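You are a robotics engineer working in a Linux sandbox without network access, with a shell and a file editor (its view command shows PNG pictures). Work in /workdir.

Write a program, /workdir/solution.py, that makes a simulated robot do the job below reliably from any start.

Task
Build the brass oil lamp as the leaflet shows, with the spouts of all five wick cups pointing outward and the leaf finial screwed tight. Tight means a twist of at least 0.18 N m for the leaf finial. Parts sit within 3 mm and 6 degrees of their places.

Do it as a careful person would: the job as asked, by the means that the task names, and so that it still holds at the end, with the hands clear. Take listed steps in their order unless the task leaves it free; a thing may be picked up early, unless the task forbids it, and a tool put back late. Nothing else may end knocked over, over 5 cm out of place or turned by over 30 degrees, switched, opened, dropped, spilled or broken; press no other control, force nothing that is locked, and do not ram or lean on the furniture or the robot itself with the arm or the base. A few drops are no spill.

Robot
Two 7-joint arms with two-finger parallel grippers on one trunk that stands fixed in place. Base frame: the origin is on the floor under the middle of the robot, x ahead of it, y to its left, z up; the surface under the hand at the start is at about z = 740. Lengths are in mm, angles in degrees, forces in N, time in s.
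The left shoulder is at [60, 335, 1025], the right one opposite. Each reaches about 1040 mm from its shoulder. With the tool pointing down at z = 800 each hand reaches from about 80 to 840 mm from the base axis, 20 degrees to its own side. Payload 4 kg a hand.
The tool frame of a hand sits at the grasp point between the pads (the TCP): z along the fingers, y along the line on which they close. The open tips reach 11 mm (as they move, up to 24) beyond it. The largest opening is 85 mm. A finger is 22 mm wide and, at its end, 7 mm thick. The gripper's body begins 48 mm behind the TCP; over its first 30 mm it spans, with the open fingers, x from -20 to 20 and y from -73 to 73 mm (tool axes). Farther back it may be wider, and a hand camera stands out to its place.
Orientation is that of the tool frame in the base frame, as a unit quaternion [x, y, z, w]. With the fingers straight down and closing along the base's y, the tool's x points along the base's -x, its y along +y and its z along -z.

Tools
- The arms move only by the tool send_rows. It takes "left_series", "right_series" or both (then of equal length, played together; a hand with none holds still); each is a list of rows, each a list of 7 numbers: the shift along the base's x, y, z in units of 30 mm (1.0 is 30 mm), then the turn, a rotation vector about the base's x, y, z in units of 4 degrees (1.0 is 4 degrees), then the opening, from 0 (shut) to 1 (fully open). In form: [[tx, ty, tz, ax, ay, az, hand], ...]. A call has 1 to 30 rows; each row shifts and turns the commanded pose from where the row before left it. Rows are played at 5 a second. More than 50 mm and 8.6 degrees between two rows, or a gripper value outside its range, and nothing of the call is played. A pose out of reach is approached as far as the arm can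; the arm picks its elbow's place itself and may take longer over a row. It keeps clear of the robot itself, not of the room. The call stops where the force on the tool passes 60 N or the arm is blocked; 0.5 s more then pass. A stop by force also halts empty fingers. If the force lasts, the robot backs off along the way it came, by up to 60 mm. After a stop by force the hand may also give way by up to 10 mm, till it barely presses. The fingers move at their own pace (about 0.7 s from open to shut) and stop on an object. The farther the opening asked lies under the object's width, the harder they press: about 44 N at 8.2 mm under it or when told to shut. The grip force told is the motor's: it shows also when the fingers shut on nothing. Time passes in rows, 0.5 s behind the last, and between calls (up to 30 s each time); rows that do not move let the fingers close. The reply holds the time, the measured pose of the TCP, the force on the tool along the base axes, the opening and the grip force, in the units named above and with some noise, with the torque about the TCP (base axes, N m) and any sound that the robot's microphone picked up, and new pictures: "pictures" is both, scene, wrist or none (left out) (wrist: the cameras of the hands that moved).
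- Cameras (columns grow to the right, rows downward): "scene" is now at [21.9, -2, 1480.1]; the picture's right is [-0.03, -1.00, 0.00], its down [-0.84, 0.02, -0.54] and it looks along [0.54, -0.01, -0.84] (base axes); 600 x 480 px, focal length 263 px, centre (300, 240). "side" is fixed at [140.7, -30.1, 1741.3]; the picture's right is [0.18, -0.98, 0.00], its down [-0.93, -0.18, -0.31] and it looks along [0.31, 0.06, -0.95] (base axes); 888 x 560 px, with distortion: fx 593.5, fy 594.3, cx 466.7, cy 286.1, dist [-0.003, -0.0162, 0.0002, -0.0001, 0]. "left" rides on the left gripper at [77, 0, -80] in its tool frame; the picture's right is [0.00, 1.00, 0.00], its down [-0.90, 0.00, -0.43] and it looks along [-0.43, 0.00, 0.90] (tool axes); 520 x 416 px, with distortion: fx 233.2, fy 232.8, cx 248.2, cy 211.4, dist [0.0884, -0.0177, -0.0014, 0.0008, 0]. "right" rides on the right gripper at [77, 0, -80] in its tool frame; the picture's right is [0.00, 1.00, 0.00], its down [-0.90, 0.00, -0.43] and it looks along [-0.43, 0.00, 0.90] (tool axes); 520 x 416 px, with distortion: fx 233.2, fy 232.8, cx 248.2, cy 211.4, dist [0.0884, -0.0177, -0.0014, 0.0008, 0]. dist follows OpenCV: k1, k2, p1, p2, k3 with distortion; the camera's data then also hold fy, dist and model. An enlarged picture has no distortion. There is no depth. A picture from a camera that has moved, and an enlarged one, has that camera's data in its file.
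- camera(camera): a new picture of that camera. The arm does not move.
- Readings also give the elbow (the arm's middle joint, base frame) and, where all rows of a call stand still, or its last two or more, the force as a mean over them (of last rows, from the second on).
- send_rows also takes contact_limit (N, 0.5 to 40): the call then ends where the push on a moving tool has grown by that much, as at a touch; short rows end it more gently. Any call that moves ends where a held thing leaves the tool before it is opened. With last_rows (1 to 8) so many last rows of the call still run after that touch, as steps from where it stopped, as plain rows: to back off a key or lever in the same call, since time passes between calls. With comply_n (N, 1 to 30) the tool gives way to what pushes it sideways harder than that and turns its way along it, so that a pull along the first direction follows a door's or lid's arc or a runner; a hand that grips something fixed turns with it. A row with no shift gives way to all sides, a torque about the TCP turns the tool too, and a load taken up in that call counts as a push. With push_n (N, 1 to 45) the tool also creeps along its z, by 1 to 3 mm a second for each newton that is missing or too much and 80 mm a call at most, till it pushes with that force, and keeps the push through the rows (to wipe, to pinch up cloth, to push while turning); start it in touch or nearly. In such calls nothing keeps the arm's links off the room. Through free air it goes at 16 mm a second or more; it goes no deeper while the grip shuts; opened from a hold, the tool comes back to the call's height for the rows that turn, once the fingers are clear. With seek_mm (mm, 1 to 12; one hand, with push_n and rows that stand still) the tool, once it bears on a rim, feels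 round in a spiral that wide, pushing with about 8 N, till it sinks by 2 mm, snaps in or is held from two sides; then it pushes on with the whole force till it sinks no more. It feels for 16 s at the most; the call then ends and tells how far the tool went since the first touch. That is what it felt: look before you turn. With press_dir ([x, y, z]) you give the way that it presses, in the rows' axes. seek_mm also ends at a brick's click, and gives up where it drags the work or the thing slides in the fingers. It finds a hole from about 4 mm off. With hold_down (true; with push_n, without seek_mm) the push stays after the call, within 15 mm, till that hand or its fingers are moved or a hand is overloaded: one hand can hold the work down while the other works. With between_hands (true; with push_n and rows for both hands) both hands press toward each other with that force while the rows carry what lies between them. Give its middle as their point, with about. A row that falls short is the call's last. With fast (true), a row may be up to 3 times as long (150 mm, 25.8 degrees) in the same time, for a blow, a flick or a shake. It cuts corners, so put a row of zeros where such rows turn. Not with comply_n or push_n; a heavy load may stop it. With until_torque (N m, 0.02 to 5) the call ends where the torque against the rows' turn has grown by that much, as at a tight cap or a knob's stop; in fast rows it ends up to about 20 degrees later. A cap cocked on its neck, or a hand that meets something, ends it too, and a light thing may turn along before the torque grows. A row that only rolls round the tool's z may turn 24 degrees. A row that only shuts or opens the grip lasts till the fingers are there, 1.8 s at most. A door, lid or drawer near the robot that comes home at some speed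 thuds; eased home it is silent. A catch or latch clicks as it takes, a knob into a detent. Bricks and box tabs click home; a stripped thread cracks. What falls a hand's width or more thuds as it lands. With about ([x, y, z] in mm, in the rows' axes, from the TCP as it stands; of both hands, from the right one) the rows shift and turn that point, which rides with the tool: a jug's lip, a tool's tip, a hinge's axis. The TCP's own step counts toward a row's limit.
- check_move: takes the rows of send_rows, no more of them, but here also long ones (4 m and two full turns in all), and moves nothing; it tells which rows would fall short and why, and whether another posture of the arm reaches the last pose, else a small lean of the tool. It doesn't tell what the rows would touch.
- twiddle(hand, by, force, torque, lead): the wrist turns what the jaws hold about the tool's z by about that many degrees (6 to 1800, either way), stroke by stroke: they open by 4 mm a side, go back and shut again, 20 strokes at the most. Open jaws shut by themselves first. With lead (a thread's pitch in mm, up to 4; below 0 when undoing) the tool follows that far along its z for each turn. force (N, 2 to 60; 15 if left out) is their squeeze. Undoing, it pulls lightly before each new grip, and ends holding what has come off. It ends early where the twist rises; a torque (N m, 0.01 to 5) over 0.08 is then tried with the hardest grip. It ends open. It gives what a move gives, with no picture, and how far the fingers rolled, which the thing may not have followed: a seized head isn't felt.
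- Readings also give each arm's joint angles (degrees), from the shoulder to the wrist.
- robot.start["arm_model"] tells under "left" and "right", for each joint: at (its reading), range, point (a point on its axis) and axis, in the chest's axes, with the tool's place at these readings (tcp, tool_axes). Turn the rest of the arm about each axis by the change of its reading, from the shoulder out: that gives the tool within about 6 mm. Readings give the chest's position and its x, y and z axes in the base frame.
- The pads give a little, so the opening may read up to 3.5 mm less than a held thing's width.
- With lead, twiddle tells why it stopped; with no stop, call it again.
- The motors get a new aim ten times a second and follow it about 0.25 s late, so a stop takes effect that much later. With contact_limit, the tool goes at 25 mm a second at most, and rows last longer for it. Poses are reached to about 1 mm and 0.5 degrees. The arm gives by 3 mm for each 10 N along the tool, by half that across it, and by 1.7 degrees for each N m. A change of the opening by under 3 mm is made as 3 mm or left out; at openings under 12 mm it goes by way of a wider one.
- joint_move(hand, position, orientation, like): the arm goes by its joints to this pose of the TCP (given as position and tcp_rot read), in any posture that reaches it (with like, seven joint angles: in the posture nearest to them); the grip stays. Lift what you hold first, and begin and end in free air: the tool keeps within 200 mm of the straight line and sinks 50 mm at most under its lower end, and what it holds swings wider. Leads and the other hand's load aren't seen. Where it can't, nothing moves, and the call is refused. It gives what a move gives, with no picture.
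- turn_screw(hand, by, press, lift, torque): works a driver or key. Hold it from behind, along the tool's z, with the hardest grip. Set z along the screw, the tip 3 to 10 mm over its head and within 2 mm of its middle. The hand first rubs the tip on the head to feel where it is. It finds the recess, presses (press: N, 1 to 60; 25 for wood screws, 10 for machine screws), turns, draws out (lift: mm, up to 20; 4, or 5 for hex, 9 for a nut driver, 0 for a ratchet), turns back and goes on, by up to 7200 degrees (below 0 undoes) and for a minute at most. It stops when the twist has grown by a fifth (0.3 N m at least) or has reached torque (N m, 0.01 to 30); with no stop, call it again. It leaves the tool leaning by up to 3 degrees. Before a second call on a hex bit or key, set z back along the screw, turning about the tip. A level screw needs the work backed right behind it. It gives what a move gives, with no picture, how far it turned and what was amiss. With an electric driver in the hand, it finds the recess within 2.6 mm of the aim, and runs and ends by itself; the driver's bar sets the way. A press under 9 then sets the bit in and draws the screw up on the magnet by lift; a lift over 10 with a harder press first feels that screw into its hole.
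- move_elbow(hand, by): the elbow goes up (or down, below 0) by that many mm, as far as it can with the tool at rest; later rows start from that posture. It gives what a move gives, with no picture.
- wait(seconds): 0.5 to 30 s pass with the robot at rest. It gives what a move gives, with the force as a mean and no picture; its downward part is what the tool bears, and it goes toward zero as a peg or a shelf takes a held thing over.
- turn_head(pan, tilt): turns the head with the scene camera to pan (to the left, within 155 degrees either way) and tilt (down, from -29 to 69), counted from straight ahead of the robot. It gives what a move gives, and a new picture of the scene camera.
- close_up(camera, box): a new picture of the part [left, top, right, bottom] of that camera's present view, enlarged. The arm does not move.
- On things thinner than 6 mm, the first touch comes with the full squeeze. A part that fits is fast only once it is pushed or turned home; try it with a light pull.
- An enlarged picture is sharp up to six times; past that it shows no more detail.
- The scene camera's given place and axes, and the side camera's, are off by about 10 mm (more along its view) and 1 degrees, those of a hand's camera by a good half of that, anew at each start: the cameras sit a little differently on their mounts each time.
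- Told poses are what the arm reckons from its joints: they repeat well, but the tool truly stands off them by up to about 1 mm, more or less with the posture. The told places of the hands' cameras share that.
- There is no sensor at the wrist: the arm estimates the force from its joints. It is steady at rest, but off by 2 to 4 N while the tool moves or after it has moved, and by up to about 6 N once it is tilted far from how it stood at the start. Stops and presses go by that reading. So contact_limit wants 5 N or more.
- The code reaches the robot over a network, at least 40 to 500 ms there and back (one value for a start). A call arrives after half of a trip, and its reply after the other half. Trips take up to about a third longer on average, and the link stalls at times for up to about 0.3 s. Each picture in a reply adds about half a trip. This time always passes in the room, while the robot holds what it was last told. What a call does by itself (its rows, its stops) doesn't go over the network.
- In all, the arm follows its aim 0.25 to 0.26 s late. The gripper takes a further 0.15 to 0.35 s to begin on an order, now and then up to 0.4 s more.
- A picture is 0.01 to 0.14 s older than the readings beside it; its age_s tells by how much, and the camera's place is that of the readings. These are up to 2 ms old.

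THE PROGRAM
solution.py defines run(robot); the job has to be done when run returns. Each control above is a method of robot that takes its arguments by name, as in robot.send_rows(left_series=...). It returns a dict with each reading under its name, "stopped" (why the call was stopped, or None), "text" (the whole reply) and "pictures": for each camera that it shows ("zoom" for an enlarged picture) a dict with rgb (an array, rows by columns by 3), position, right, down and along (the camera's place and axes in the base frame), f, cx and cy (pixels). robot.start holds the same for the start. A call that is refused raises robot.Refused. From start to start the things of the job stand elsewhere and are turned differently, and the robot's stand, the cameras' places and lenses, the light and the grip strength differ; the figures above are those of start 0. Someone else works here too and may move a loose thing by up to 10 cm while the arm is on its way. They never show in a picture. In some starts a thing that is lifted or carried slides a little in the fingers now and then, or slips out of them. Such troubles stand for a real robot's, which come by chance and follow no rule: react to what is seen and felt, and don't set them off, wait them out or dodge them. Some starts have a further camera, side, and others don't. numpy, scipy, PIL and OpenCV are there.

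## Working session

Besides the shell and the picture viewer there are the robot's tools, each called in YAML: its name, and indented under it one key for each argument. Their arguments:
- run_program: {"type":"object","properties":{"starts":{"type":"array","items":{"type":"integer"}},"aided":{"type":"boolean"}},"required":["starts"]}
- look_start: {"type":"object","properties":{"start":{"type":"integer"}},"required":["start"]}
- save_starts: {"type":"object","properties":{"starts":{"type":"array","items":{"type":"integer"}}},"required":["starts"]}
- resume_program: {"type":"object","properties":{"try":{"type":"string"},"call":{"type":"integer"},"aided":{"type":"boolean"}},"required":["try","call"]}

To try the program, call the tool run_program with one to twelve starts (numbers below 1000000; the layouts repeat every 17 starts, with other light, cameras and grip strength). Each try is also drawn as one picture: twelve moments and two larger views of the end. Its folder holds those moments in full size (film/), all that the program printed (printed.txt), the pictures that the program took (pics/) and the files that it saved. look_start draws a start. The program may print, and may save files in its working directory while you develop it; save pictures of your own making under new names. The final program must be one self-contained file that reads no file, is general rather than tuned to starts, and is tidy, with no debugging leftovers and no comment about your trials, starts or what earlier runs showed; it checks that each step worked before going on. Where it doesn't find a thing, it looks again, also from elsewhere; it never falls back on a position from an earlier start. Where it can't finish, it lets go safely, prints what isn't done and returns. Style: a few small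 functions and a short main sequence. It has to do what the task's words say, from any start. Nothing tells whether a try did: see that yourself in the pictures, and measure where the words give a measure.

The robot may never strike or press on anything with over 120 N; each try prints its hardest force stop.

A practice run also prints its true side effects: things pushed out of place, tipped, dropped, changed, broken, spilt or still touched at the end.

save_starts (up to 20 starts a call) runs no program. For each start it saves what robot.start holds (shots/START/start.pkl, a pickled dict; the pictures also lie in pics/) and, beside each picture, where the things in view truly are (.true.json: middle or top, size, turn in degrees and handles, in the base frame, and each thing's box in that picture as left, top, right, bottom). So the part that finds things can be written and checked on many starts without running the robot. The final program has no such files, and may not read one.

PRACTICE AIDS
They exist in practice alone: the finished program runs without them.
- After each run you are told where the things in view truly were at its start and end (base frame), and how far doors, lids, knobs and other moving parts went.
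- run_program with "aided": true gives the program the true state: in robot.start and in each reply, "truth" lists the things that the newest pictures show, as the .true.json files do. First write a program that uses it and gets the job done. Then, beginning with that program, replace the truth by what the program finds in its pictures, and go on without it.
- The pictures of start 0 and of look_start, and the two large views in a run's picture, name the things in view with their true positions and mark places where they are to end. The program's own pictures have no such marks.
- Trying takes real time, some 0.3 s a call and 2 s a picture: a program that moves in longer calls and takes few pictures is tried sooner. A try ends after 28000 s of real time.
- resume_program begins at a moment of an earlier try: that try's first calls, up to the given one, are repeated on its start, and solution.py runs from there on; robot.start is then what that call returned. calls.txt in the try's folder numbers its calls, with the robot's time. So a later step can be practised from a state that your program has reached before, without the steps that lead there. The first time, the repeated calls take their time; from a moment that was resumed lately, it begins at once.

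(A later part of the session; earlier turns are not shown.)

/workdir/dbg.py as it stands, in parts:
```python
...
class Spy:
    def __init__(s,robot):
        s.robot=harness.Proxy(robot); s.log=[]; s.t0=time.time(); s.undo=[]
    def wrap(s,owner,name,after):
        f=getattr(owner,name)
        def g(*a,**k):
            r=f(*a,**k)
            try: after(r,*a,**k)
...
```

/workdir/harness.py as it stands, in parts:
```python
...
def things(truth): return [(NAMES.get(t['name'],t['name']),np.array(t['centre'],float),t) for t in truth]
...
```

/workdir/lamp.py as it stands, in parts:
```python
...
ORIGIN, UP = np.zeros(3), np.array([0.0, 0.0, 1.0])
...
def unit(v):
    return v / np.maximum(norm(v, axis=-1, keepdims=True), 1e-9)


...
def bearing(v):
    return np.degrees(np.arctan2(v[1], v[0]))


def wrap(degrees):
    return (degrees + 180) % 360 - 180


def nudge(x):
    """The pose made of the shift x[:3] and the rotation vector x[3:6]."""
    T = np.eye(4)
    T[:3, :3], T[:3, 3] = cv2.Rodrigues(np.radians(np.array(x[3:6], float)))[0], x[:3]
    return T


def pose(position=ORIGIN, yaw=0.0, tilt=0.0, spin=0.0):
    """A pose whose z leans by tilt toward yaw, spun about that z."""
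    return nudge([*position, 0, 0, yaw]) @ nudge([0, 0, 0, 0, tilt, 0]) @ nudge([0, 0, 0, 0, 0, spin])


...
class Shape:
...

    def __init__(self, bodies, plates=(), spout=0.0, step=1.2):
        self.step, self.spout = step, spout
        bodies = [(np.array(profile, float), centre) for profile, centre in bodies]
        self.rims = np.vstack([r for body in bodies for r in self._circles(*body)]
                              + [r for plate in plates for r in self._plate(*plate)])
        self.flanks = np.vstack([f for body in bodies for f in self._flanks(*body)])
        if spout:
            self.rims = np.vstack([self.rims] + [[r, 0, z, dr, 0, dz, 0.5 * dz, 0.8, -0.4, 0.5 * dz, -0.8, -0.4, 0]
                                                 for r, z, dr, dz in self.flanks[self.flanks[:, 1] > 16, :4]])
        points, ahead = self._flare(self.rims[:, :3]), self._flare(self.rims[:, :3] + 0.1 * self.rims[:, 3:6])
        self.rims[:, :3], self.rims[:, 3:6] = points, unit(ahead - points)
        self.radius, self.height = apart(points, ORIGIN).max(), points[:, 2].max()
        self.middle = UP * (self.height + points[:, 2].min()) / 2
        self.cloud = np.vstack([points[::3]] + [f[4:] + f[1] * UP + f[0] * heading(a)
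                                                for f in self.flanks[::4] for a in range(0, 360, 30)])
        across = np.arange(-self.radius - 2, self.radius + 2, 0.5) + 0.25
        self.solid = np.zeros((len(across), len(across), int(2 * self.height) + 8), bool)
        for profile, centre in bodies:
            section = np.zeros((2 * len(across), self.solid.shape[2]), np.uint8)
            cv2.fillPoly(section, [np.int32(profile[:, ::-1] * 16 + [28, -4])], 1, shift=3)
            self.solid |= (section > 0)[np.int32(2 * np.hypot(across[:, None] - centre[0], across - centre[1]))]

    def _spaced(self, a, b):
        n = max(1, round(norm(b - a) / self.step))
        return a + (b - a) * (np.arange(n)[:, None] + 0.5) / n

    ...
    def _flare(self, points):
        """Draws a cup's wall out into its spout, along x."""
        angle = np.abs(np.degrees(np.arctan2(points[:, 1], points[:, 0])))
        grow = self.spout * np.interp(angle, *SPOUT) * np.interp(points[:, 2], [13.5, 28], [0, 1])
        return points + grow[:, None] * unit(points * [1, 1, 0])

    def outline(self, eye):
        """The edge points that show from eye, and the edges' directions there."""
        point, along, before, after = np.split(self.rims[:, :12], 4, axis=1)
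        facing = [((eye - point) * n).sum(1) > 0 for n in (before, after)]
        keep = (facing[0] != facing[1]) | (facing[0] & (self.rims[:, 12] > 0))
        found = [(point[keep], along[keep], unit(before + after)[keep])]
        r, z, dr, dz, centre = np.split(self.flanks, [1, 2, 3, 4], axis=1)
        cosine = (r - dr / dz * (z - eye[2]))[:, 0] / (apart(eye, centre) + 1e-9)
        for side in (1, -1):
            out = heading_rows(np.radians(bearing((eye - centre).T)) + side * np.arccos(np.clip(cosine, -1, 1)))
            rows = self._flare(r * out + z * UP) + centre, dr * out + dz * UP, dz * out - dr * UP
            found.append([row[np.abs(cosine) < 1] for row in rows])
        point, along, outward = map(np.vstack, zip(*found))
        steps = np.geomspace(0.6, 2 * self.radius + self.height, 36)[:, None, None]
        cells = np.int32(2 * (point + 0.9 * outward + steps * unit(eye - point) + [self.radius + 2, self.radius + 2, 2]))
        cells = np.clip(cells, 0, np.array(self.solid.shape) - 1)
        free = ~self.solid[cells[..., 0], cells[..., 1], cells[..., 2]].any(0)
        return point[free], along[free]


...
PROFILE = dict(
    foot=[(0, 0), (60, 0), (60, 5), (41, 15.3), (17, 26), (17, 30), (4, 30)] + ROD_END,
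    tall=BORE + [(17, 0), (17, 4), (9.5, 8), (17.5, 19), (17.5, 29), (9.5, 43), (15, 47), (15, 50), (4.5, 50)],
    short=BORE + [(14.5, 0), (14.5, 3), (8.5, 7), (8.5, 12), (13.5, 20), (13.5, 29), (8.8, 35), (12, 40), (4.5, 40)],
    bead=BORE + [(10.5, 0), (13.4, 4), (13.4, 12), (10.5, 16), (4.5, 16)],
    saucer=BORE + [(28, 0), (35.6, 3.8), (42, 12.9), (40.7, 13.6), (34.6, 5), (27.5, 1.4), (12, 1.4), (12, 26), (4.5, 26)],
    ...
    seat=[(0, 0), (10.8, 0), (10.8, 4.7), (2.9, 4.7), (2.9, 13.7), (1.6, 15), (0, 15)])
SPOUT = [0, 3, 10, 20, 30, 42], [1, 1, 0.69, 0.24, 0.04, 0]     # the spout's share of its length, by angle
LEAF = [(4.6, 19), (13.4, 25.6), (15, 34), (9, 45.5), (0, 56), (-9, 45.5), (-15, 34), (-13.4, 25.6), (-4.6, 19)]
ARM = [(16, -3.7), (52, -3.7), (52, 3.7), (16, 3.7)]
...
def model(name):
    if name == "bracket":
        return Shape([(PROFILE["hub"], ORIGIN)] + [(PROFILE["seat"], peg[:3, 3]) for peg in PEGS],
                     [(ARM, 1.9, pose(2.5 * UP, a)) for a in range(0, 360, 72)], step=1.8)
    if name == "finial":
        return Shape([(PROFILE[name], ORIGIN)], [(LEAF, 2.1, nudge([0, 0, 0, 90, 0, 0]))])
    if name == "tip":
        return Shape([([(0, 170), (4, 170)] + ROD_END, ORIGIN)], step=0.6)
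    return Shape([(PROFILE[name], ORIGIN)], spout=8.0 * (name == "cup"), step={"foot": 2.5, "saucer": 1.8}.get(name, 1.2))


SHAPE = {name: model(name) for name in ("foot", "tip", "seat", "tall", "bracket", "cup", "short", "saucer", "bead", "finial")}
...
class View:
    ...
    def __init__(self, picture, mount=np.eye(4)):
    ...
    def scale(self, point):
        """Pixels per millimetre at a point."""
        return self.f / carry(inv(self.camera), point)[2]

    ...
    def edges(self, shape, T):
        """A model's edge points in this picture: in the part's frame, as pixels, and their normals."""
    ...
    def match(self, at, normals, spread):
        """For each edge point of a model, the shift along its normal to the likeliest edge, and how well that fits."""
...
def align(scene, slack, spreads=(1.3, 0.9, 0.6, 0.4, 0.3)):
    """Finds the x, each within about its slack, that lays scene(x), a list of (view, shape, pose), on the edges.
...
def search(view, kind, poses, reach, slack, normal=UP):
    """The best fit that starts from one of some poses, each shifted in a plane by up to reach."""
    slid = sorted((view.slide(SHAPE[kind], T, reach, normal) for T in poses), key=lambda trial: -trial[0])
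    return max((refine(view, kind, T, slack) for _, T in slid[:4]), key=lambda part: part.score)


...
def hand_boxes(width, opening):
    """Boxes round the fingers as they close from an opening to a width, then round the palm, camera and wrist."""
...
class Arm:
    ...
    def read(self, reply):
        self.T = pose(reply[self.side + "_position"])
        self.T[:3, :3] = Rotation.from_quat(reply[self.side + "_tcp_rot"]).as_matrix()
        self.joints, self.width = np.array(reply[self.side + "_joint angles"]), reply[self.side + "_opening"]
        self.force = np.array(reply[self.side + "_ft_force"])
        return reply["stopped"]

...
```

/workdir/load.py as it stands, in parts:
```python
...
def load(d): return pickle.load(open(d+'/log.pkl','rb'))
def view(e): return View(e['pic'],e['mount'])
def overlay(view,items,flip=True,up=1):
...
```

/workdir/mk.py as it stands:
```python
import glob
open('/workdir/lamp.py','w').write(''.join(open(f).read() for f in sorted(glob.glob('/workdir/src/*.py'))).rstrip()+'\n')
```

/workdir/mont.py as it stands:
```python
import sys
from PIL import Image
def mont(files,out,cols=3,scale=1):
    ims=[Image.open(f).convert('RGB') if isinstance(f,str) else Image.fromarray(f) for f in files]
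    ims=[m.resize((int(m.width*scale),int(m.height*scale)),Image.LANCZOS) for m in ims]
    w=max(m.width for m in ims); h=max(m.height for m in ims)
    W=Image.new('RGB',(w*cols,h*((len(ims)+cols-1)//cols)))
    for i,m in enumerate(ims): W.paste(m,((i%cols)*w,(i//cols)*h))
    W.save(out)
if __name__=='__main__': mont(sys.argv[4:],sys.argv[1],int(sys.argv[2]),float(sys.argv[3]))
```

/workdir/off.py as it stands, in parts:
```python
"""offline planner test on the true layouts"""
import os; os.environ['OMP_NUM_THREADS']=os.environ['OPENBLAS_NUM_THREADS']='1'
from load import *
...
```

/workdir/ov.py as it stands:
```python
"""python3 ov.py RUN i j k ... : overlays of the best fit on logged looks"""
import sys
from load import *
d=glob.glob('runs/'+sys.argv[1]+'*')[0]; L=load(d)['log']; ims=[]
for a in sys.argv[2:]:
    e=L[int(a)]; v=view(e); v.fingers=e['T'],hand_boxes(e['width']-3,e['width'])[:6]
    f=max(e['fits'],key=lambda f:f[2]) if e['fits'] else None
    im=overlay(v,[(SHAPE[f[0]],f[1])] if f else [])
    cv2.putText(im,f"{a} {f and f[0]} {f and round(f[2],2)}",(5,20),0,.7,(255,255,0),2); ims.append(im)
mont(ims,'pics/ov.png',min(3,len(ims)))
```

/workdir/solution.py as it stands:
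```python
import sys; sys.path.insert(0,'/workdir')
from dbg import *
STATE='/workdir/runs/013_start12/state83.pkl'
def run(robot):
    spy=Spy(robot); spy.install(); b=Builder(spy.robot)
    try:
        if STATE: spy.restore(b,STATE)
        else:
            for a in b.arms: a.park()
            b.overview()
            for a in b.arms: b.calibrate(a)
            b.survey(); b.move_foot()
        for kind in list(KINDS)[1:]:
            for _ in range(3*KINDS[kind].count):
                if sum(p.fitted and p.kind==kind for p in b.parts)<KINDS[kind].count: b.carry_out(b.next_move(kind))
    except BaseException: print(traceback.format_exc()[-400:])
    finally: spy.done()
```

resume_program:
  try: "013_start12"
  call: 83
  aided: true

```text
start 12: the program ran to its end; ended at 245 s after 5 calls; force stops 0; side effects: none; picture: runs/014_start12/film.png
truly, at the start (base frame, mm): oil lamp foot middle [487.0, 53.0, 847.0], turned 99.0 degrees; tall baluster middle [328.0, 154.0, 775.0], turned -11.0 degrees; five-armed bracket middle [523.0, 237.0, 760.0], turned 111.0 degrees; short baluster middle [587.0, 104.0, 770.0], turned -14.0 degrees; copper drip saucer middle [582.0, -90.0, 763.0], turned 174.0 degrees; fluted bead middle [503.0, 377.0, 758.0], turned -95.0 degrees; spouted wick cup middle [291.0, -81.0, 755.0], turned -73.0 degrees; spouted wick cup middle [354.0, -258.0, 765.0], turned 134.0 degrees; spouted wick cup middle [429.0, -316.0, 765.0], turned -5.0 degrees; spouted wick cup middle [554.0, -233.0, 765.0], turned -138.0 degrees; spouted wick cup middle [348.0, 350.0, 765.0], turned 139.0 degrees; leaf finial middle [423.0, -56.0, 759.0], turned -32.0 degrees; red felt board middle [451.0, 69.0, 745.0], turned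 -87.0 degrees; leaflet middle [816.0, 69.0, 873.0], turned -97.0 degrees
truly, at the end (base frame, mm): oil lamp foot middle [487.0, 53.0, 847.0], turned 99.0 degrees; tall baluster middle [487.0, 53.0, 805.0], turned -8.0 degrees; five-armed bracket middle [523.0, 237.0, 760.0], turned 111.0 degrees; short baluster middle [587.0, 104.0, 770.0], turned -14.0 degrees; copper drip saucer middle [582.0, -90.0, 763.0], turned 174.0 degrees; fluted bead middle [503.0, 377.0, 758.0], turned -95.0 degrees; spouted wick cup middle [291.0, -81.0, 755.0], turned -73.0 degrees; spouted wick cup middle [354.0, -258.0, 765.0], turned 134.0 degrees; spouted wick cup middle [429.0, -316.0, 765.0], turned -5.0 degrees; spouted wick cup middle [554.0, -233.0, 765.0], turned -138.0 degrees; spouted wick cup middle [348.0, 350.0, 765.0], turned 139.0 degrees; leaf finial middle [421.0, -54.0, 759.0], turned -32.0 degrees; red felt board middle [451.0, 69.0, 745.0], turned -87.0 degrees; leaflet middle [816.0, 69.0, 873.0], turned -97.0 degrees
#0 t0 bracket/0 lS(33,33) c14 g3
^
  File "/workdir/dbg.py", line 13, in g
    r=f(*a,**k)
  File "/workdir/lamp.py", line 959, in locate
    view = arm.look(part.middle, max(shape.radius, shape.height / 2) + 25)
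  File "/workdir/dbg.py", line 13, in g
    r=f(*a,**k)
  File "/workdir/lamp.py", line 630, in look
    lens = self.robot.start["pictures"][self.side]
           ~~~~~~~~~~~~~~~~~~~~~~~~~~~~^^^^^^^^^^^
KeyError: 'left'

end t 244.3 real 23
```

```bash
cd /workdir; python3 - <<'E'
s=open('dbg.py').read()
s=s.replace("s.t0=time.time(); s.undo=[]\n","""s.t0=time.time(); s.undo=[]
        s.robot.t=robot.start.get('t',0)
        if 'left' not in robot.start.get('pictures',{}):
            s.robot.start=dict(robot.start,pictures={c:s.robot.camera(camera=c)['pictures'][c] for c in('left','right')})
""")
open('dbg.py','w').write(s)
E
```

```text
(no output)
```

resume_program:
  try: "013_start12"
  call: 83
  aided: true

```text
start 12: the program ran to its end; ended at 739 s after 225 calls; force stops 0; side effects: none; picture: runs/015_start12/film.png
truly, at the start (base frame, mm): oil lamp foot middle [487.0, 53.0, 847.0], turned 99.0 degrees; tall baluster middle [328.0, 154.0, 775.0], turned -11.0 degrees; five-armed bracket middle [523.0, 237.0, 760.0], turned 111.0 degrees; short baluster middle [587.0, 104.0, 770.0], turned -14.0 degrees; copper drip saucer middle [582.0, -90.0, 763.0], turned 174.0 degrees; fluted bead middle [503.0, 377.0, 758.0], turned -95.0 degrees; spouted wick cup middle [291.0, -81.0, 755.0], turned -73.0 degrees; spouted wick cup middle [354.0, -258.0, 765.0], turned 134.0 degrees; spouted wick cup middle [429.0, -316.0, 765.0], turned -5.0 degrees; spouted wick cup middle [554.0, -233.0, 765.0], turned -138.0 degrees; spouted wick cup middle [348.0, 350.0, 765.0], turned 139.0 degrees; leaf finial middle [423.0, -56.0, 759.0], turned -32.0 degrees; red felt board middle [451.0, 69.0, 745.0], turned -87.0 degrees; leaflet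 middle [816.0, 69.0, 873.0], turned -97.0 degrees
truly, at the end (base frame, mm): oil lamp foot middle [487.0, 53.0, 847.0], turned 99.0 degrees; tall baluster middle [487.0, 53.0, 805.0], turned -8.0 degrees; five-armed bracket middle [493.0, 55.0, 840.0], turned 107.0 degrees; short baluster middle [488.0, 53.0, 870.0], turned -14.0 degrees; copper drip saucer middle [488.0, 53.0, 903.0], turned 53.0 degrees; fluted bead middle [487.0, 53.0, 924.0], turned 55.0 degrees; spouted wick cup middle [551.0, 73.0, 850.0], turned 106.0 degrees; spouted wick cup middle [525.0, -2.0, 850.0], turned 32.0 degrees; spouted wick cup middle [447.0, 0.0, 850.0], turned -34.0 degrees; spouted wick cup middle [490.0, 120.0, 850.0], turned 172.0 degrees; spouted wick cup middle [424.0, 76.0, 850.0], turned -113.0 degrees; leaf finial middle [421.0, -54.0, 759.0], turned -32.0 degrees; red felt board middle [451.0, 69.0, 745.0], turned -87.0 degrees; leaflet middle [816.0, 69.0, 873.0], turned -97.0 degrees
 -0.5] t0 y178.0
 seat[11] 0.72 d[-0.1  0.5  0. ]
 seated -0.8 F[-0.8 -1.   5. ]
#74 t388 cup/0 lS(-12,-12) c5 g0
 loc[12] True cup 0.81 l4.1 err[-2.6 -2.4 -1.4] t0 y139.0
 hand[13] w41.4 0.71 d[ 3.   0.1 -0.8 -0.3  4.6  1.6] l0.5 err[-3.7 -3.7 -0.1] t0 y139.0
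 hand[14] w41.4 0.72 d[ 1.2 -1.2 -1.   0.7  1.4 -3.8] l1.5 err[ 6.  -0.8  0.7] t0 y-110.0
 seat[15] 0.56 d[-1.1  1.5 -0.2]
 seated -0.1 F[ 2.2 -1.4  5.2]
#101 t450 cup/0 rS(12,12) c5 g0
 loc[16] True cup 0.73 l0.0 err[-3.7 -2.2 -1. ] t0 y134.0
 hand[17] w41.0 0.73 d[-0.1 -0.3 -1.1  0.  -0.2 -0.3] l0.2 err[-3.7 -3.  -0.4] t0 y134.0
 hand[18] w41.0 0.73 d[-1.   0.1  0.2 -0.  -0.1 -0.4] l0.2 err[-2.8  5.  -0.5] t0 y31.0
 seat[19] 0.75 d[ 0.5  1.  -0.1]
 seated 0.1 F[-0.1 -0.3  5.3]
#124 t500 cup/0 rS(-0,-0) c2 g1
 loc[20] True cup 0.82 l0.0 err[ 0.6  5.8 -1. ] t0 y-5.0
 hand[21] w40.3 0.70 d[-0.3 -1.  -0.8  0.2 -0.3  2.4] l0.4 err[0.1 6.1 0.3] t0 y-5.0
 hand[22] w40.3 0.67 d[-0.2  0.8 -0.5  0.1  0.   0.4] l0.3 err[ 2.7  4.4 -0.8] t0 y-38.0
 seat[23] 0.70 d[ 0.6 -0.2  0. ]
 seated -0.4 F[ 0.2 -2.4  5. ]
#147 t544 short/1 lS(33,33) c9 g0
 loc[24] True short 0.75 l0.0 err[-0.5  1.2  0. ] t0 y-14.0
 hand[25] w27.0 0.78 d[-0.4 -0.3 -0.  -0.  -0.1  0. ] l0.1 err[-0.3  1.1  0. ] t0 y-14.0
 hand[26] w27.0 0.75 d[ 0.6  0.6 -0.1  0.1 -0.1 -0. ] l0.2 err[0.1 1.2 0. ] t0 y-14.0
 tip[27] 0.67 d[0.2 0.8 0.2]
 seated 0.0 F[-0.9  0.7  4.7]
#171 t604 saucer/0 rS(0,-0) c7 g0
 loc[28] True saucer 0.89 l0.0 err[-1.2  0.4  0. ] t0 y174.0
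 hand[29] w23.9 0.81 d[ 0.1  0.2 -0.3 -0.2  0.4 -0. ] l0.4 err[-0.4  1.   0.3] t0 y174.0
 hand[30] w23.9 0.87 d[ 0.3 -0.7 -0.6  0.  -0.3  0. ] l0.6 err[-0.   0.3  0.1] t1 y54.0
 tip[31] 0.64 d[-0.   0.3  0.1]
 seated 0.9 F[-1.7 -2.2  5.8]
#198 t671 bead/0 lS(-24,-24) c14 g4
 loc[32] True bead 0.82 l0.0 err[-0.1  0.6  0. ] t0 y-95.0
 hand[33] w26.2 0.65 d[ 0.1 -1.   0.4  0.4 -0.1  0.2] l0.4 err[-0.5  0.5  0.2] t0 y-95.0
 hand[34] w26.2 0.77 d[-0.9  0.1 -0.3 -0.1 -0.3 -0.1] l0.6 err[0.5 1.1 0. ] t0 y55.0
 tip[35] 0.87 d[0.9 0.5 0.1]
 seated -0.4 F[-1.  -0.5  3.6]
#225 t738 None
KINDS[kind].count: b.carry_out(b.next_move(kind))
                                                                          ~~~~~~~~~~~^^^^^^^^^^^^^^^^^^^
  File "/workdir/lamp.py", line 1043, in carry_out
    arm, part, grasp, target = self.take(move.arm), move.part, move.grasp, move.target
                                         ^^^^^^^^
AttributeError: 'NoneType' object has no attribute 'arm'

end t 738.5 real 599
```

```bash
cd /workdir
head -c 1500 runs/015_start12/printed.txt; python3 ov.py 015 12 13 14 15 21 22
```

```text
#2 t218 bracket/0 lS(33,33) c14 g3
 loc[0] True bracket 0.64 l0.0 err[-5.6 -1.9  0. ] t0 y111.0
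 hand[1] w24.7 0.61 d[ 1.1 -0.9  0.   3.5  2.   5.5] l2.1 err[-6.1 -1.   0.9] t2 y104.0
 hand[2] w24.7 0.63 d[-0.6 -0.2 -1.1  0.  -0.  -0.1] l0.3 err[-5.8 -1.6  0.6] t0 y105.0
 tip[3] 0.70 d[ 0.7 -0.7  0.2]
  stop z-aim 3.3 step1.0 F[-1.4 -0.1 -1.5] stopped in row 8 (left hand): the force on the tool changed 
 seated 0.8 F[-1.4 -0.1 -1.5]
#27 t283 cup/1 lS(1,-0) c3 g0
 loc[4] True cup 0.78 l0.0 err[ 5.2  1.8 -1. ] t0 y-73.0
 hand[5] w41.4 0.74 d[ 0.3  0.1 -0.7  0.4 -0.  -3.6] l0.4 err[ 5.5  1.6 -0.8] t0 y-73.0
 hand[6] w41.4 0.66 d[ 0.4 -0.7 -0.  -0.2  0.1  0.3] l0.2 err[-5.1 -0.6 -1.2] t0 y103.0
 seat[7] 0.76 d[ 0.5  0.4 -0.4]
 seated -1.1 F[-1.4 -1.1  3. ]
#50 t334 cup/2 rS(2,-0) c3 g0
 loc[8] True cup 0.76 l0.0 err[ 2.5 -2.7 -1. ] t0 y-138.0
 hand[9] w41.4 0.70 d[ 0.5 -0.3 -0.9 -0.3  0.4  3. ] l0.5 err[ 2.2 -2.3 -0.1] t0 y-138.0
 hand[10] w41.4 0.63 d[ 0.2  0.2 -0.7  0.4  0.3 -2.9] l0.6 err[-0.6 -3.9 -0.5] t0 y178.0
 seat[11] 0.72 d[-0.1  0.5  0. ]
 seated -0.8 F[-0.8 -1.   5. ]
#74 t388 cup/0 lS(-12,-12) c5 g0
 loc[12] True cup 0.81 l4.1 err[-2.6 -2.4 -1.4] t0 y139.0
 hand[13] w41.4 0.71 d[ 3.   0.1 -0.8 -0.3  4.6  1.6] l0.5 err[-3.7 -3.7 -0.1] t0 y139.0
 hand[14] w41.4 0.72 d[ 1.2 -1.2 -1.   0.7  1.4 -3.8] l1.5 err[ 6.  -0.8  0.7] t0 y-110.0
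 seat[15] 0.56 d[-1.1  1.5 -0.2]
 seated -0.1 F[ 2.2 -1.4  5.2]
#101 t450 cup/0 rS(12,12) c5 g0
 loc[16] True cup 0.73 l0.0 err[-3.7 -2.2
```

View /workdir/pics/ov.png

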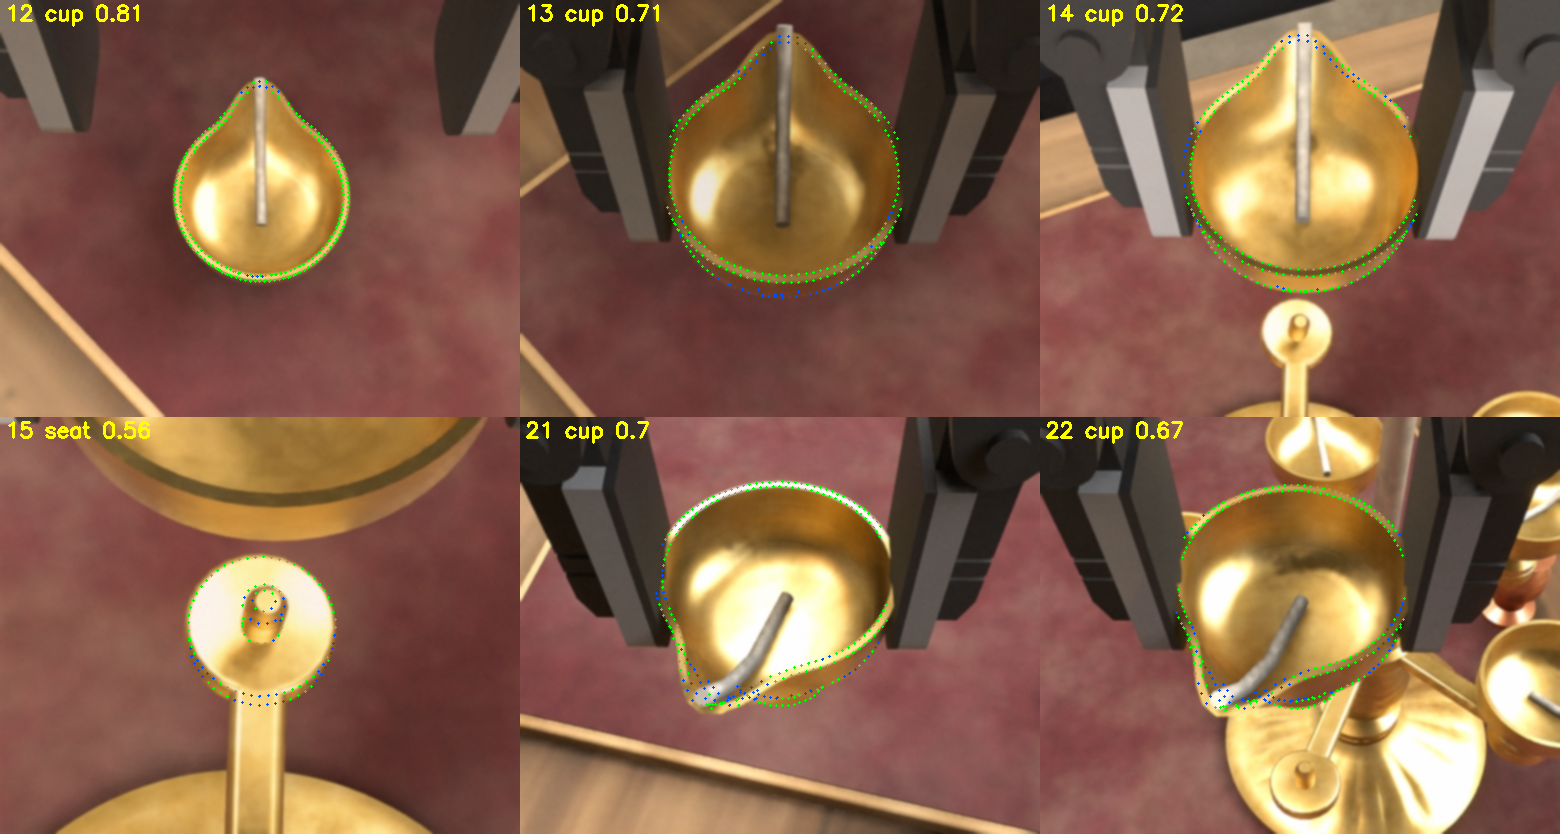

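View /workdir/runs/015_start12/film.png

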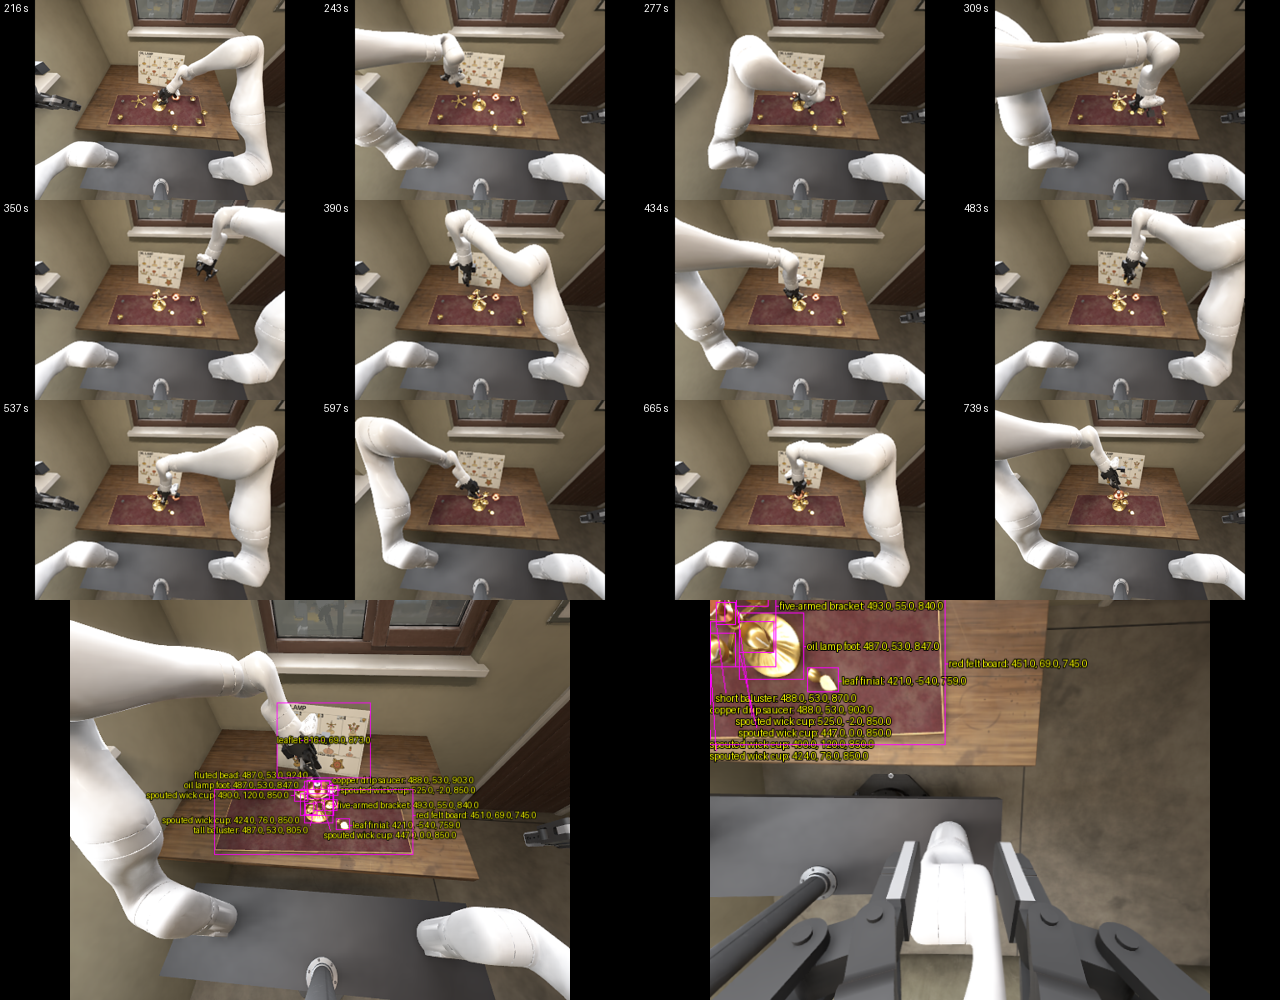

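```bash
cd /workdir; cat ref3.py | head -60; python3 - <<'E'
from load import *
L=load('runs/015_start12')['log']
ims=[]
for i in (5,6,9,17,21,20):
    e=L[i]; ims.append(e['pic']['rgb'][::-1,::-1].copy())
mont(ims,'pics/ov.png',3)
NL=pickle.load(open('runs/007_start0/log.pkl','rb'))
print([(i,e.get('name') or e.get('kind') or list(e.keys())) for i,e in enumerate(NL)][:6],len(NL))
E
```

```text
from load import *
import sys,lamp
from scipy.spatial import cKDTree
D=pickle.load(open('ref.pkl','rb'))
def tune(kind,build,p0,slack=1.0,rounds=(1,.7,.5,.4,.3,.3)):
    p=np.array(p0,float); inst=[[vs,T] for k,vs,T in D if k==kind]; 
    for sp in rounds:
        S=build(p); SHAPE[kind]=S
        for it in inst: it[1]=align(lambda x:[(v,S,it[1]@nudge(x)) for v in it[0]],(2,2,1.5,3,3,10),(sp,))[0].tolist() and it[1]@nudge(align(lambda x:[(v,S,it[1]@nudge(x)) for v in it[0]],(2,2,1.5,3,3,10),(sp,sp))[0])
        obs=[]
        for n,(vs,T) in enumerate(inst):
            for v in vs:
                pts,at,nr=v.edges(S,T); sc=v.scale(carry(T,S.middle)); sh,f=v.match(at,nr,max(sp*sc,1.2)); obs.append((n,v,pts,at,nr,sc,sh,f))
        e=np.concatenate([-o[6]/o[5] for o in obs]); w=np.concatenate([o[7] for o in obs]); J=[]
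        for i in range(len(p)):
            q=p.copy(); q[i]+=.15; S2=build(q); col=[]
            for n,v,pts,at,nr,sc,sh,f in obs:
                p2,a2,n2=v.edges(S2,inst[n][1]); d,j=cKDTree(p2).query(pts); c=((a2[j]-at)*nr).sum(1)/sc/.15
                col.append(np.where((d<1.3)&(abs((n2[j]*nr).sum(1))>.95),np.clip(c,-1.3,1.3),0))
            J.append(np.concatenate(col))
        for m in range(len(inst)):
            for d in np.eye(6):
                J.append(np.concatenate([((v.pixels(pts,inst[n][1]@nudge(.01*d))-at)*nr).sum(1)/sc/.01*(n==m) for n,v,pts,at,nr,sc,sh,f in obs]))
        J=np.array(J); pr=np.r_[np.full(len(p),slack**-2),np.tile([.3,.3,.5,.1,.1,.05],len(inst))]; W=J*w/sp**2
        dx=-np.linalg.solve(W@J.T+np.diag(pr),W@e+pr*np.r_[p-p0,np.zeros(6*len(inst))]); p+=1.2*dx[:len(p)]
        for m in range(len(inst)): inst[m][1]=inst[m][1]@nudge(1.2*dx[len(p)+6*m:][:6])
    print(kind,p.round(2).tolist(),'fit',[round(float(o[7].mean()),2) for o in obs],'sd',np.sqrt(np.diag(inv(W@J.T+np.diag(pr))))[:len(p)].round(2).tolist()); return p
def turned(fn,**k): return lambda p:Shape([(fn(*p),ORIGIN)],**k)
if __name__=='__main__':
    tune('tall',turned(lambda a,b,c,d,e,f,g,h,i,j,k,l,m,n:BORE+[(a,0),(a,b),(c,d),(e,f),(g,h),(i,j),(k,l),(m,n),(m,50),(4.5,50)]),[17,3.5,10,8,10,10.5,17.5,20,17,30,9.5,43,15,47])
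    tune('short',turned(lambda a,b,c,d,e,f,g,h,i,j,k,l,m:BORE+[(a,0),(a,b),(c,d),(e,f),(g,h),(i,j),(k,l),(m,40),(4.5,40)]),[14.5,3,8.5,7,8.5,12,13.5,20,13.5,29,9,35,12])
    tune('bead',turned(lambda a,b,c,d:BORE+[(a,0),(b,c),(b,16-c),(a,16),(d,16)]),[10.5,13.4,4,4.5])
[(0, ['position', 'right', 'down', 'along', 'f', 'cx', 'cy', 'age_s', 'rgb', 'hand', 'p', 'R', 'tag', 'truth', 'opening']), (1, ['position', 'right', 'down', 'along', 'f', 'cx', 'cy', 'age_s', 'rgb', 'hand', 'p', 'R', 'tag', 'truth', 'opening']), (2, ['position', 'right', 'down', 'along', 'f', 'cx', 'cy', 'age_s', 'rgb', 'hand', 'p', 'R', 'tag', 'truth', 'opening']), (3, ['position', 'right', 'down', 'along', 'f', 'cx', 'cy', 'age_s', 'rgb', 'hand', 'p', 'R', 'tag', 'truth', 'opening']), (4, ['position', 'right', 'down', 'along', 'f', 'cx', 'cy', 'age_s', 'rgb', 'hand', 'p', 'R', 'tag', 'truth', 'opening']), (5, ['position', 'right', 'down', 'along', 'f', 'cx', 'cy', 'age_s', 'rgb', 'hand', 'p', 'R', 'tag', 'truth', 'opening'])] 81
```

View /workdir/pics/ov.png

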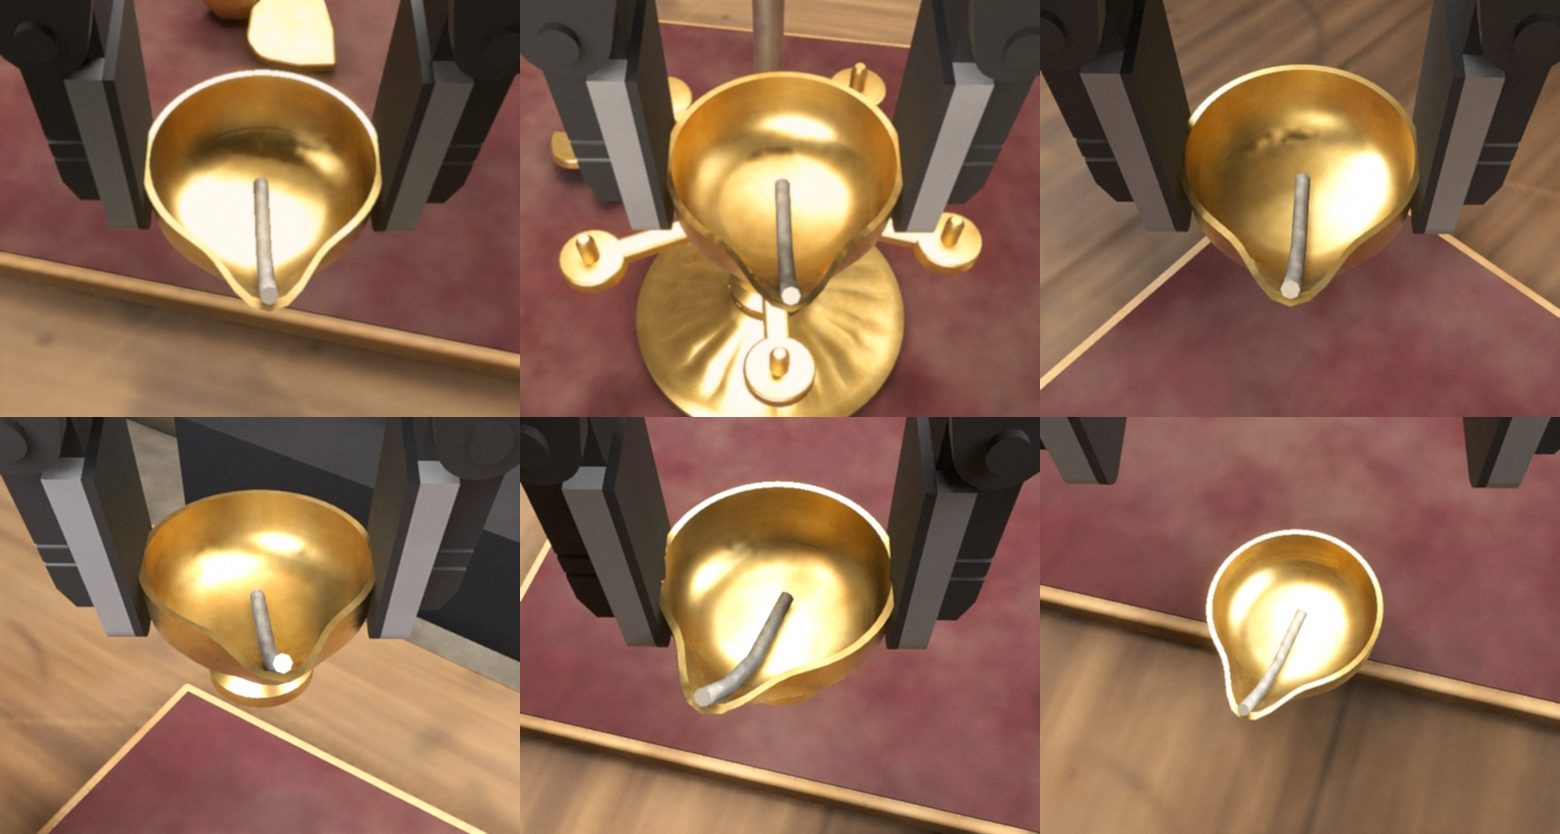

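```bash
cd /workdir; python3 - <<'E'
s=open('src/b_shapes.py').read()
s=s.replace('''    def __init__(self, bodies, plates=(), spout=0.0, step=1.2):
        self.step, self.spout = step, spout
''','''    def __init__(self, bodies, plates=(), spout=False, step=1.2):
        self.step, self.spout = step, spout
        self.wick = np.vstack([self._spaced(a, b) for a, b in zip(WICK, WICK[1:])]) if spout else None
''')
s=s.replace('''        grow = self.spout * np.interp(angle, *SPOUT) * np.interp(points[:, 2], [13.5, 28], [0, 1])
        return points + grow[:, None] * unit(points * [1, 1, 0])
''','''        share = self.spout * np.exp(-(angle / SP[0]) ** SP[1]) * np.interp(points[:, 2], [SP[2], 28], [0, 1]) ** SP[3]
        return points + share[:, None] * (SP[4] * unit(points * [1, 1, 0]) - SP[5] * UP)
''')
s=s.replace('''            found.append([row[np.abs(cosine) < 1] for row in rows])
''','''            found.append([row[np.abs(cosine) < 1] for row in rows])
            if self.spout:
                run = unit(np.gradient(self.wick, axis=0))
                found.append((self.wick + side * SP[6] * unit(np.cross(run, eye - self.wick)), run, unit(eye - self.wick)))
''')
s=s.replace('''SPOUT = [0, 3, 10, 20, 30, 42], [1, 1, 0.69, 0.24, 0.04, 0]     # the spout's share of its length, by angle
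''','''SP = [17, 2, 13.5, 1, 8.5, 1.5, 1.4]
WICK = np.array([(-2, 0, 15), (10, 0, 17), (20, 0, 21.5), (29, 0, 29)], float)
''')
s=s.replace('spout=8.0 * (name == "cup")','spout=name == "cup"')
open('src/b_shapes.py','w').write(s)
E
python3 mk.py
cat > ref4.py <<'E'
import os; os.environ['OMP_NUM_THREADS']=os.environ['OPENBLAS_NUM_THREADS']='1'
from load import *
import lamp
L=load('runs/015_start12')['log']; inst=[]
for i in (4,5,6,8,9,10,12,13,14,16,17,18,20,21,22):
    e=L[i]; v=view(e); v.fingers=e['T'],hand_boxes(e['width']-3,e['width'])[:6]
    f=max([f for f in e['fits'] if f[0]=='cup'],key=lambda f:f[2]); T=f[1]
    t=min([(norm(c-T[:3,3]),t['yaw']) for k,c,t in harness.things(e['truth']) if k=='cup'])[1]
    inst.append([[v],pose(T[:3,3],t-90),t-90])
for k,vs,T in pickle.load(open('ref.pkl','rb')):
    if k=='cup': inst.append([vs,T,None])
print([len(i[0]) for i in inst])
def build(p):
    lamp.SP[:]=p[:7]; lamp.WICK[:]=[(p[7],0,p[8]),(10,0,p[9]),(20,0,p[10]),(p[11],0,p[12])]
    a,b,c,d,e,f=p[13:19]
    lamp.PROFILE['cup']=[(0, 10), (3.4, 10), (3.4, 1), (4.5, 0), (11, 0), (11, 3), (8, 6), (8, 11), (a, b), (c, d), (e, 28),(f, 28), (c-1.3, d), (a-1, b+1), (8, 13), (0, 13)]
    return model('cup')
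def score(S,sp):
    tot=[]
    for vs,T,_ in inst:
        for v in vs:
            pts,at,n=v.edges(S,T); tot.append(v.match(at,n,max(1.2,sp*v.scale(T[:3,3])))[1].mean())
    return np.mean(tot)
p=np.array([17,2,13.5,1,8.5,1.5,1.4,-2,15,17,21.5,29,29,18,16,20.1,20,21,19.7]); st=np.array([1.5,.2,1.5,.2,.5,.5,.15,1,.7,.7,.7,.7,.7,.4,.5,.3,.7,.15,.15])
for sp,k in ((1,1.5),(.7,1),(.5,1),(.4,.6),(.3,.5),(.3,.3)):
    S=build(p)
    for it in inst:
        it[1]=it[1]@nudge(align(lambda x:[(v,S,it[1]@nudge(x)) for v in it[0]],(2,2,1.5,1,1,.1 if it[2] is not None else 3),(sp,sp))[0])
    best=score(S,sp)
    for i in range(len(p)):
        for d in (1,-1):
            moved=False
            for _ in range(4):
                q=p.copy(); q[i]+=d*k*st[i]; s=score(build(q),sp)
                if s<=best: break
                p,best,moved=q,s,True
            if moved: break
    print(sp,round(best,3),p.round(2).tolist(),flush=True)
S=build(p); SHAPE['cup']=S; ims=[]; errs=[]
for vs,T,y in inst:
    if y is not None:
        r=[search(vs[0],'cup',[T@pose(spin=s+o) for s in range(-15,16,3)],3,(2,2,2,3,3,3),vs[0].camera[:3,2]) for o in (0,1.5)]
        errs.append([round(wrap(bearing(x.T[:3,0])-y),1) for x in r]+[round(r[0].score,2)])
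print(np.array(errs).T)
mont([overlay(inst[i][0][0],[(S,inst[i][1])]) for i in (1,4,7,10,13,15)],'pics/ov.png',3)
E
time python3 ref4.py
```

```text
[1, 1, 1, 1, 1, 1, 1, 1, 1, 1, 1, 1, 1, 1, 1, 3, 1, 1, 1, 1, 1, 1, 1, 1]Traceback (most recent call last):
  File "/workdir/ref4.py", line 28, in <module>
    it[1]=it[1]@nudge(align(lambda x:[(v,S,it[1]@nudge(x)) for v in it[0]],(2,2,1.5,1,1,.1 if it[2] is not None else 3),(sp,sp))[0])
                      ~~~~~^^^^^^^^^^^^^^^^^^^^^^^^^^^^^^^^^^^^^^^^^^^^^^^^^^^^^^^^^^^^^^^^^^^^^^^^^^^^^^^^^^^^^^^^^^^^^^^^^^^^^
  File "/workdir/lamp.py", line 363, in align
    points, at, normals = view.edges(shape, T)
                          ~~~~~~~~~~^^^^^^^^^^
  File "/workdir/lamp.py", line 307, in edges
    if self.fingers is not None:
       ^^^^^^^^^^^^
AttributeError: 'View' object has no attribute 'fingers'

real	0m1.158s
user	0m0.765s
sys	0m0.382s
```

View /workdir/pics/ov.png

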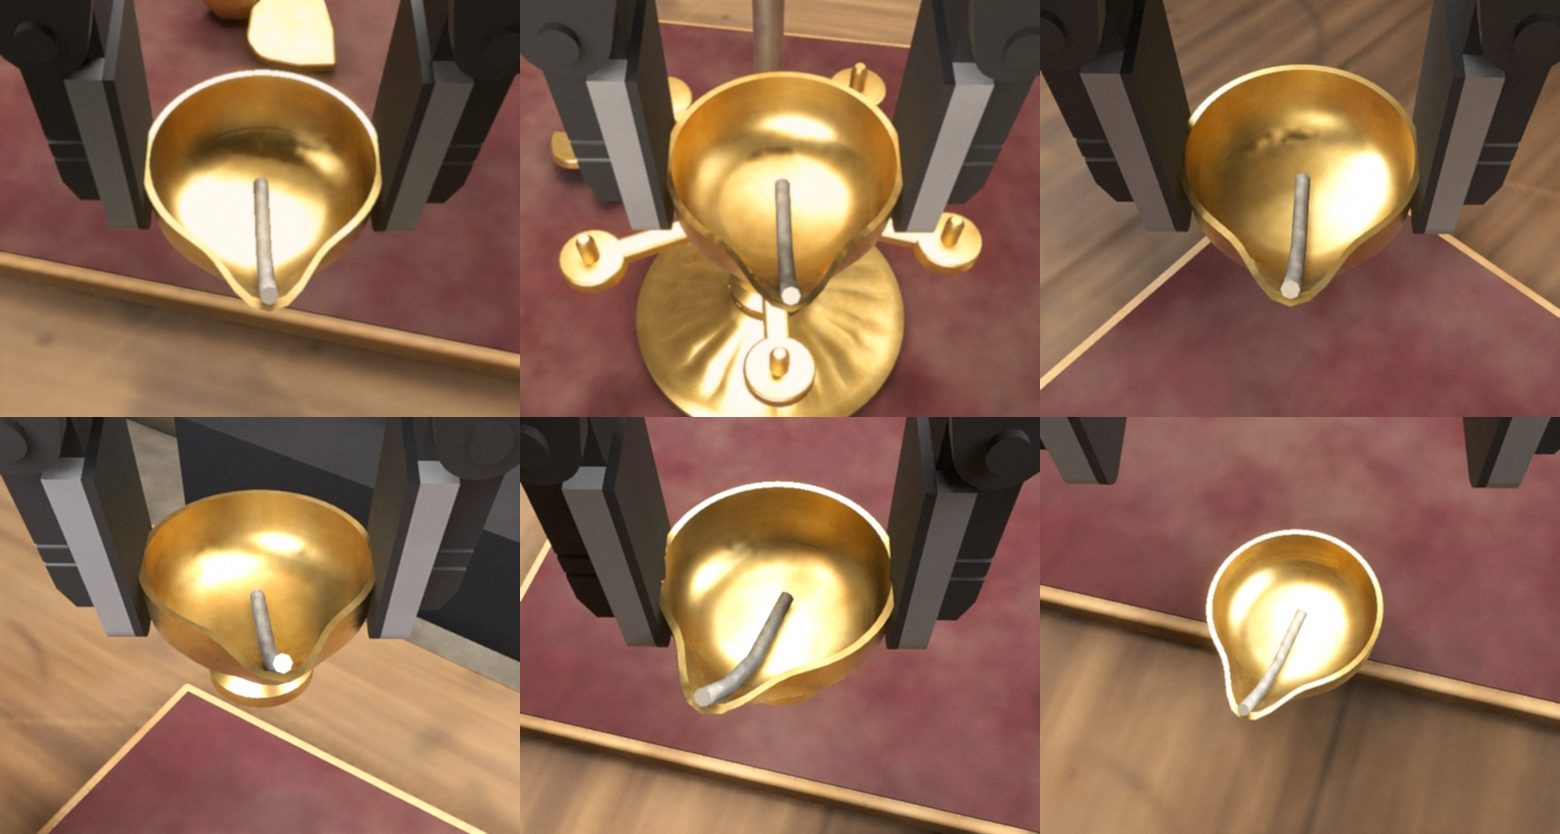

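```bash
cd /workdir; sed -i 's/^import lamp$/import lamp; View.fingers=None/' ref4.py; time python3 ref4.py
```

```text
[1, 1, 1, 1, 1, 1, 1, 1, 1, 1, 1, 1, 1, 1, 1, 3, 1, 1, 1, 1, 1, 1, 1, 1]
1 0.814 [17.0, 2.0, 13.5, 1.6, 8.5, 0.75, 1.4, -5.0, 15.0, 17.0, 20.45, 27.95, 27.95, 18.0, 16.0, 20.55, 20.0, 21.0, 19.7]
0.7 0.794 [17.0, 2.0, 15.0, 1.6, 9.0, 0.25, 1.4, -4.0, 15.7, 16.3, 21.15, 27.25, 27.95, 18.0, 16.0, 20.55, 20.0, 21.0, 19.7]
0.5 0.773 [17.0, 2.0, 15.0, 1.6, 9.0, 0.25, 1.4, -4.0, 16.4, 16.3, 21.15, 26.55, 27.95, 18.0, 16.0, 20.55, 20.0, 21.0, 19.7]
0.4 0.752 [17.0, 2.0, 15.0, 1.72, 9.0, 0.25, 1.4, -4.0, 15.98, 16.3, 21.15, 26.55, 27.95, 18.0, 16.0, 20.55, 20.0, 21.0, 19.7]
0.3 0.725 [17.0, 2.0, 15.0, 1.72, 9.0, 0.25, 1.4, -4.5, 15.98, 16.3, 21.15, 26.55, 27.95, 18.0, 16.0, 20.55, 20.0, 21.08, 19.7]
0.3 0.729 [17.0, 1.94, 15.0, 1.66, 9.0, 0.25, 1.4, -4.2, 16.19, 16.3, 21.15, 26.55, 27.74, 18.0, 16.0, 20.55, 20.0, 21.08, 19.7]
[[-0.    0.2   0.3   0.4   0.3   0.5  -0.3  -0.3   0.5   0.    0.2   0.9
  -0.2  -0.4  -0.5 ]
 [ 0.    0.1   0.3   0.4   0.3   0.5  -0.2  -0.3   0.4   0.    0.2   0.9
  -0.1  -0.4  -0.5 ]
 [ 0.82  0.84  0.76  0.82  0.76  0.65  0.76  0.76  0.81  0.76  0.76  0.8
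   0.85  0.75  0.71]]
real	0m18.206s
user	0m17.958s
sys	0m0.240s
```

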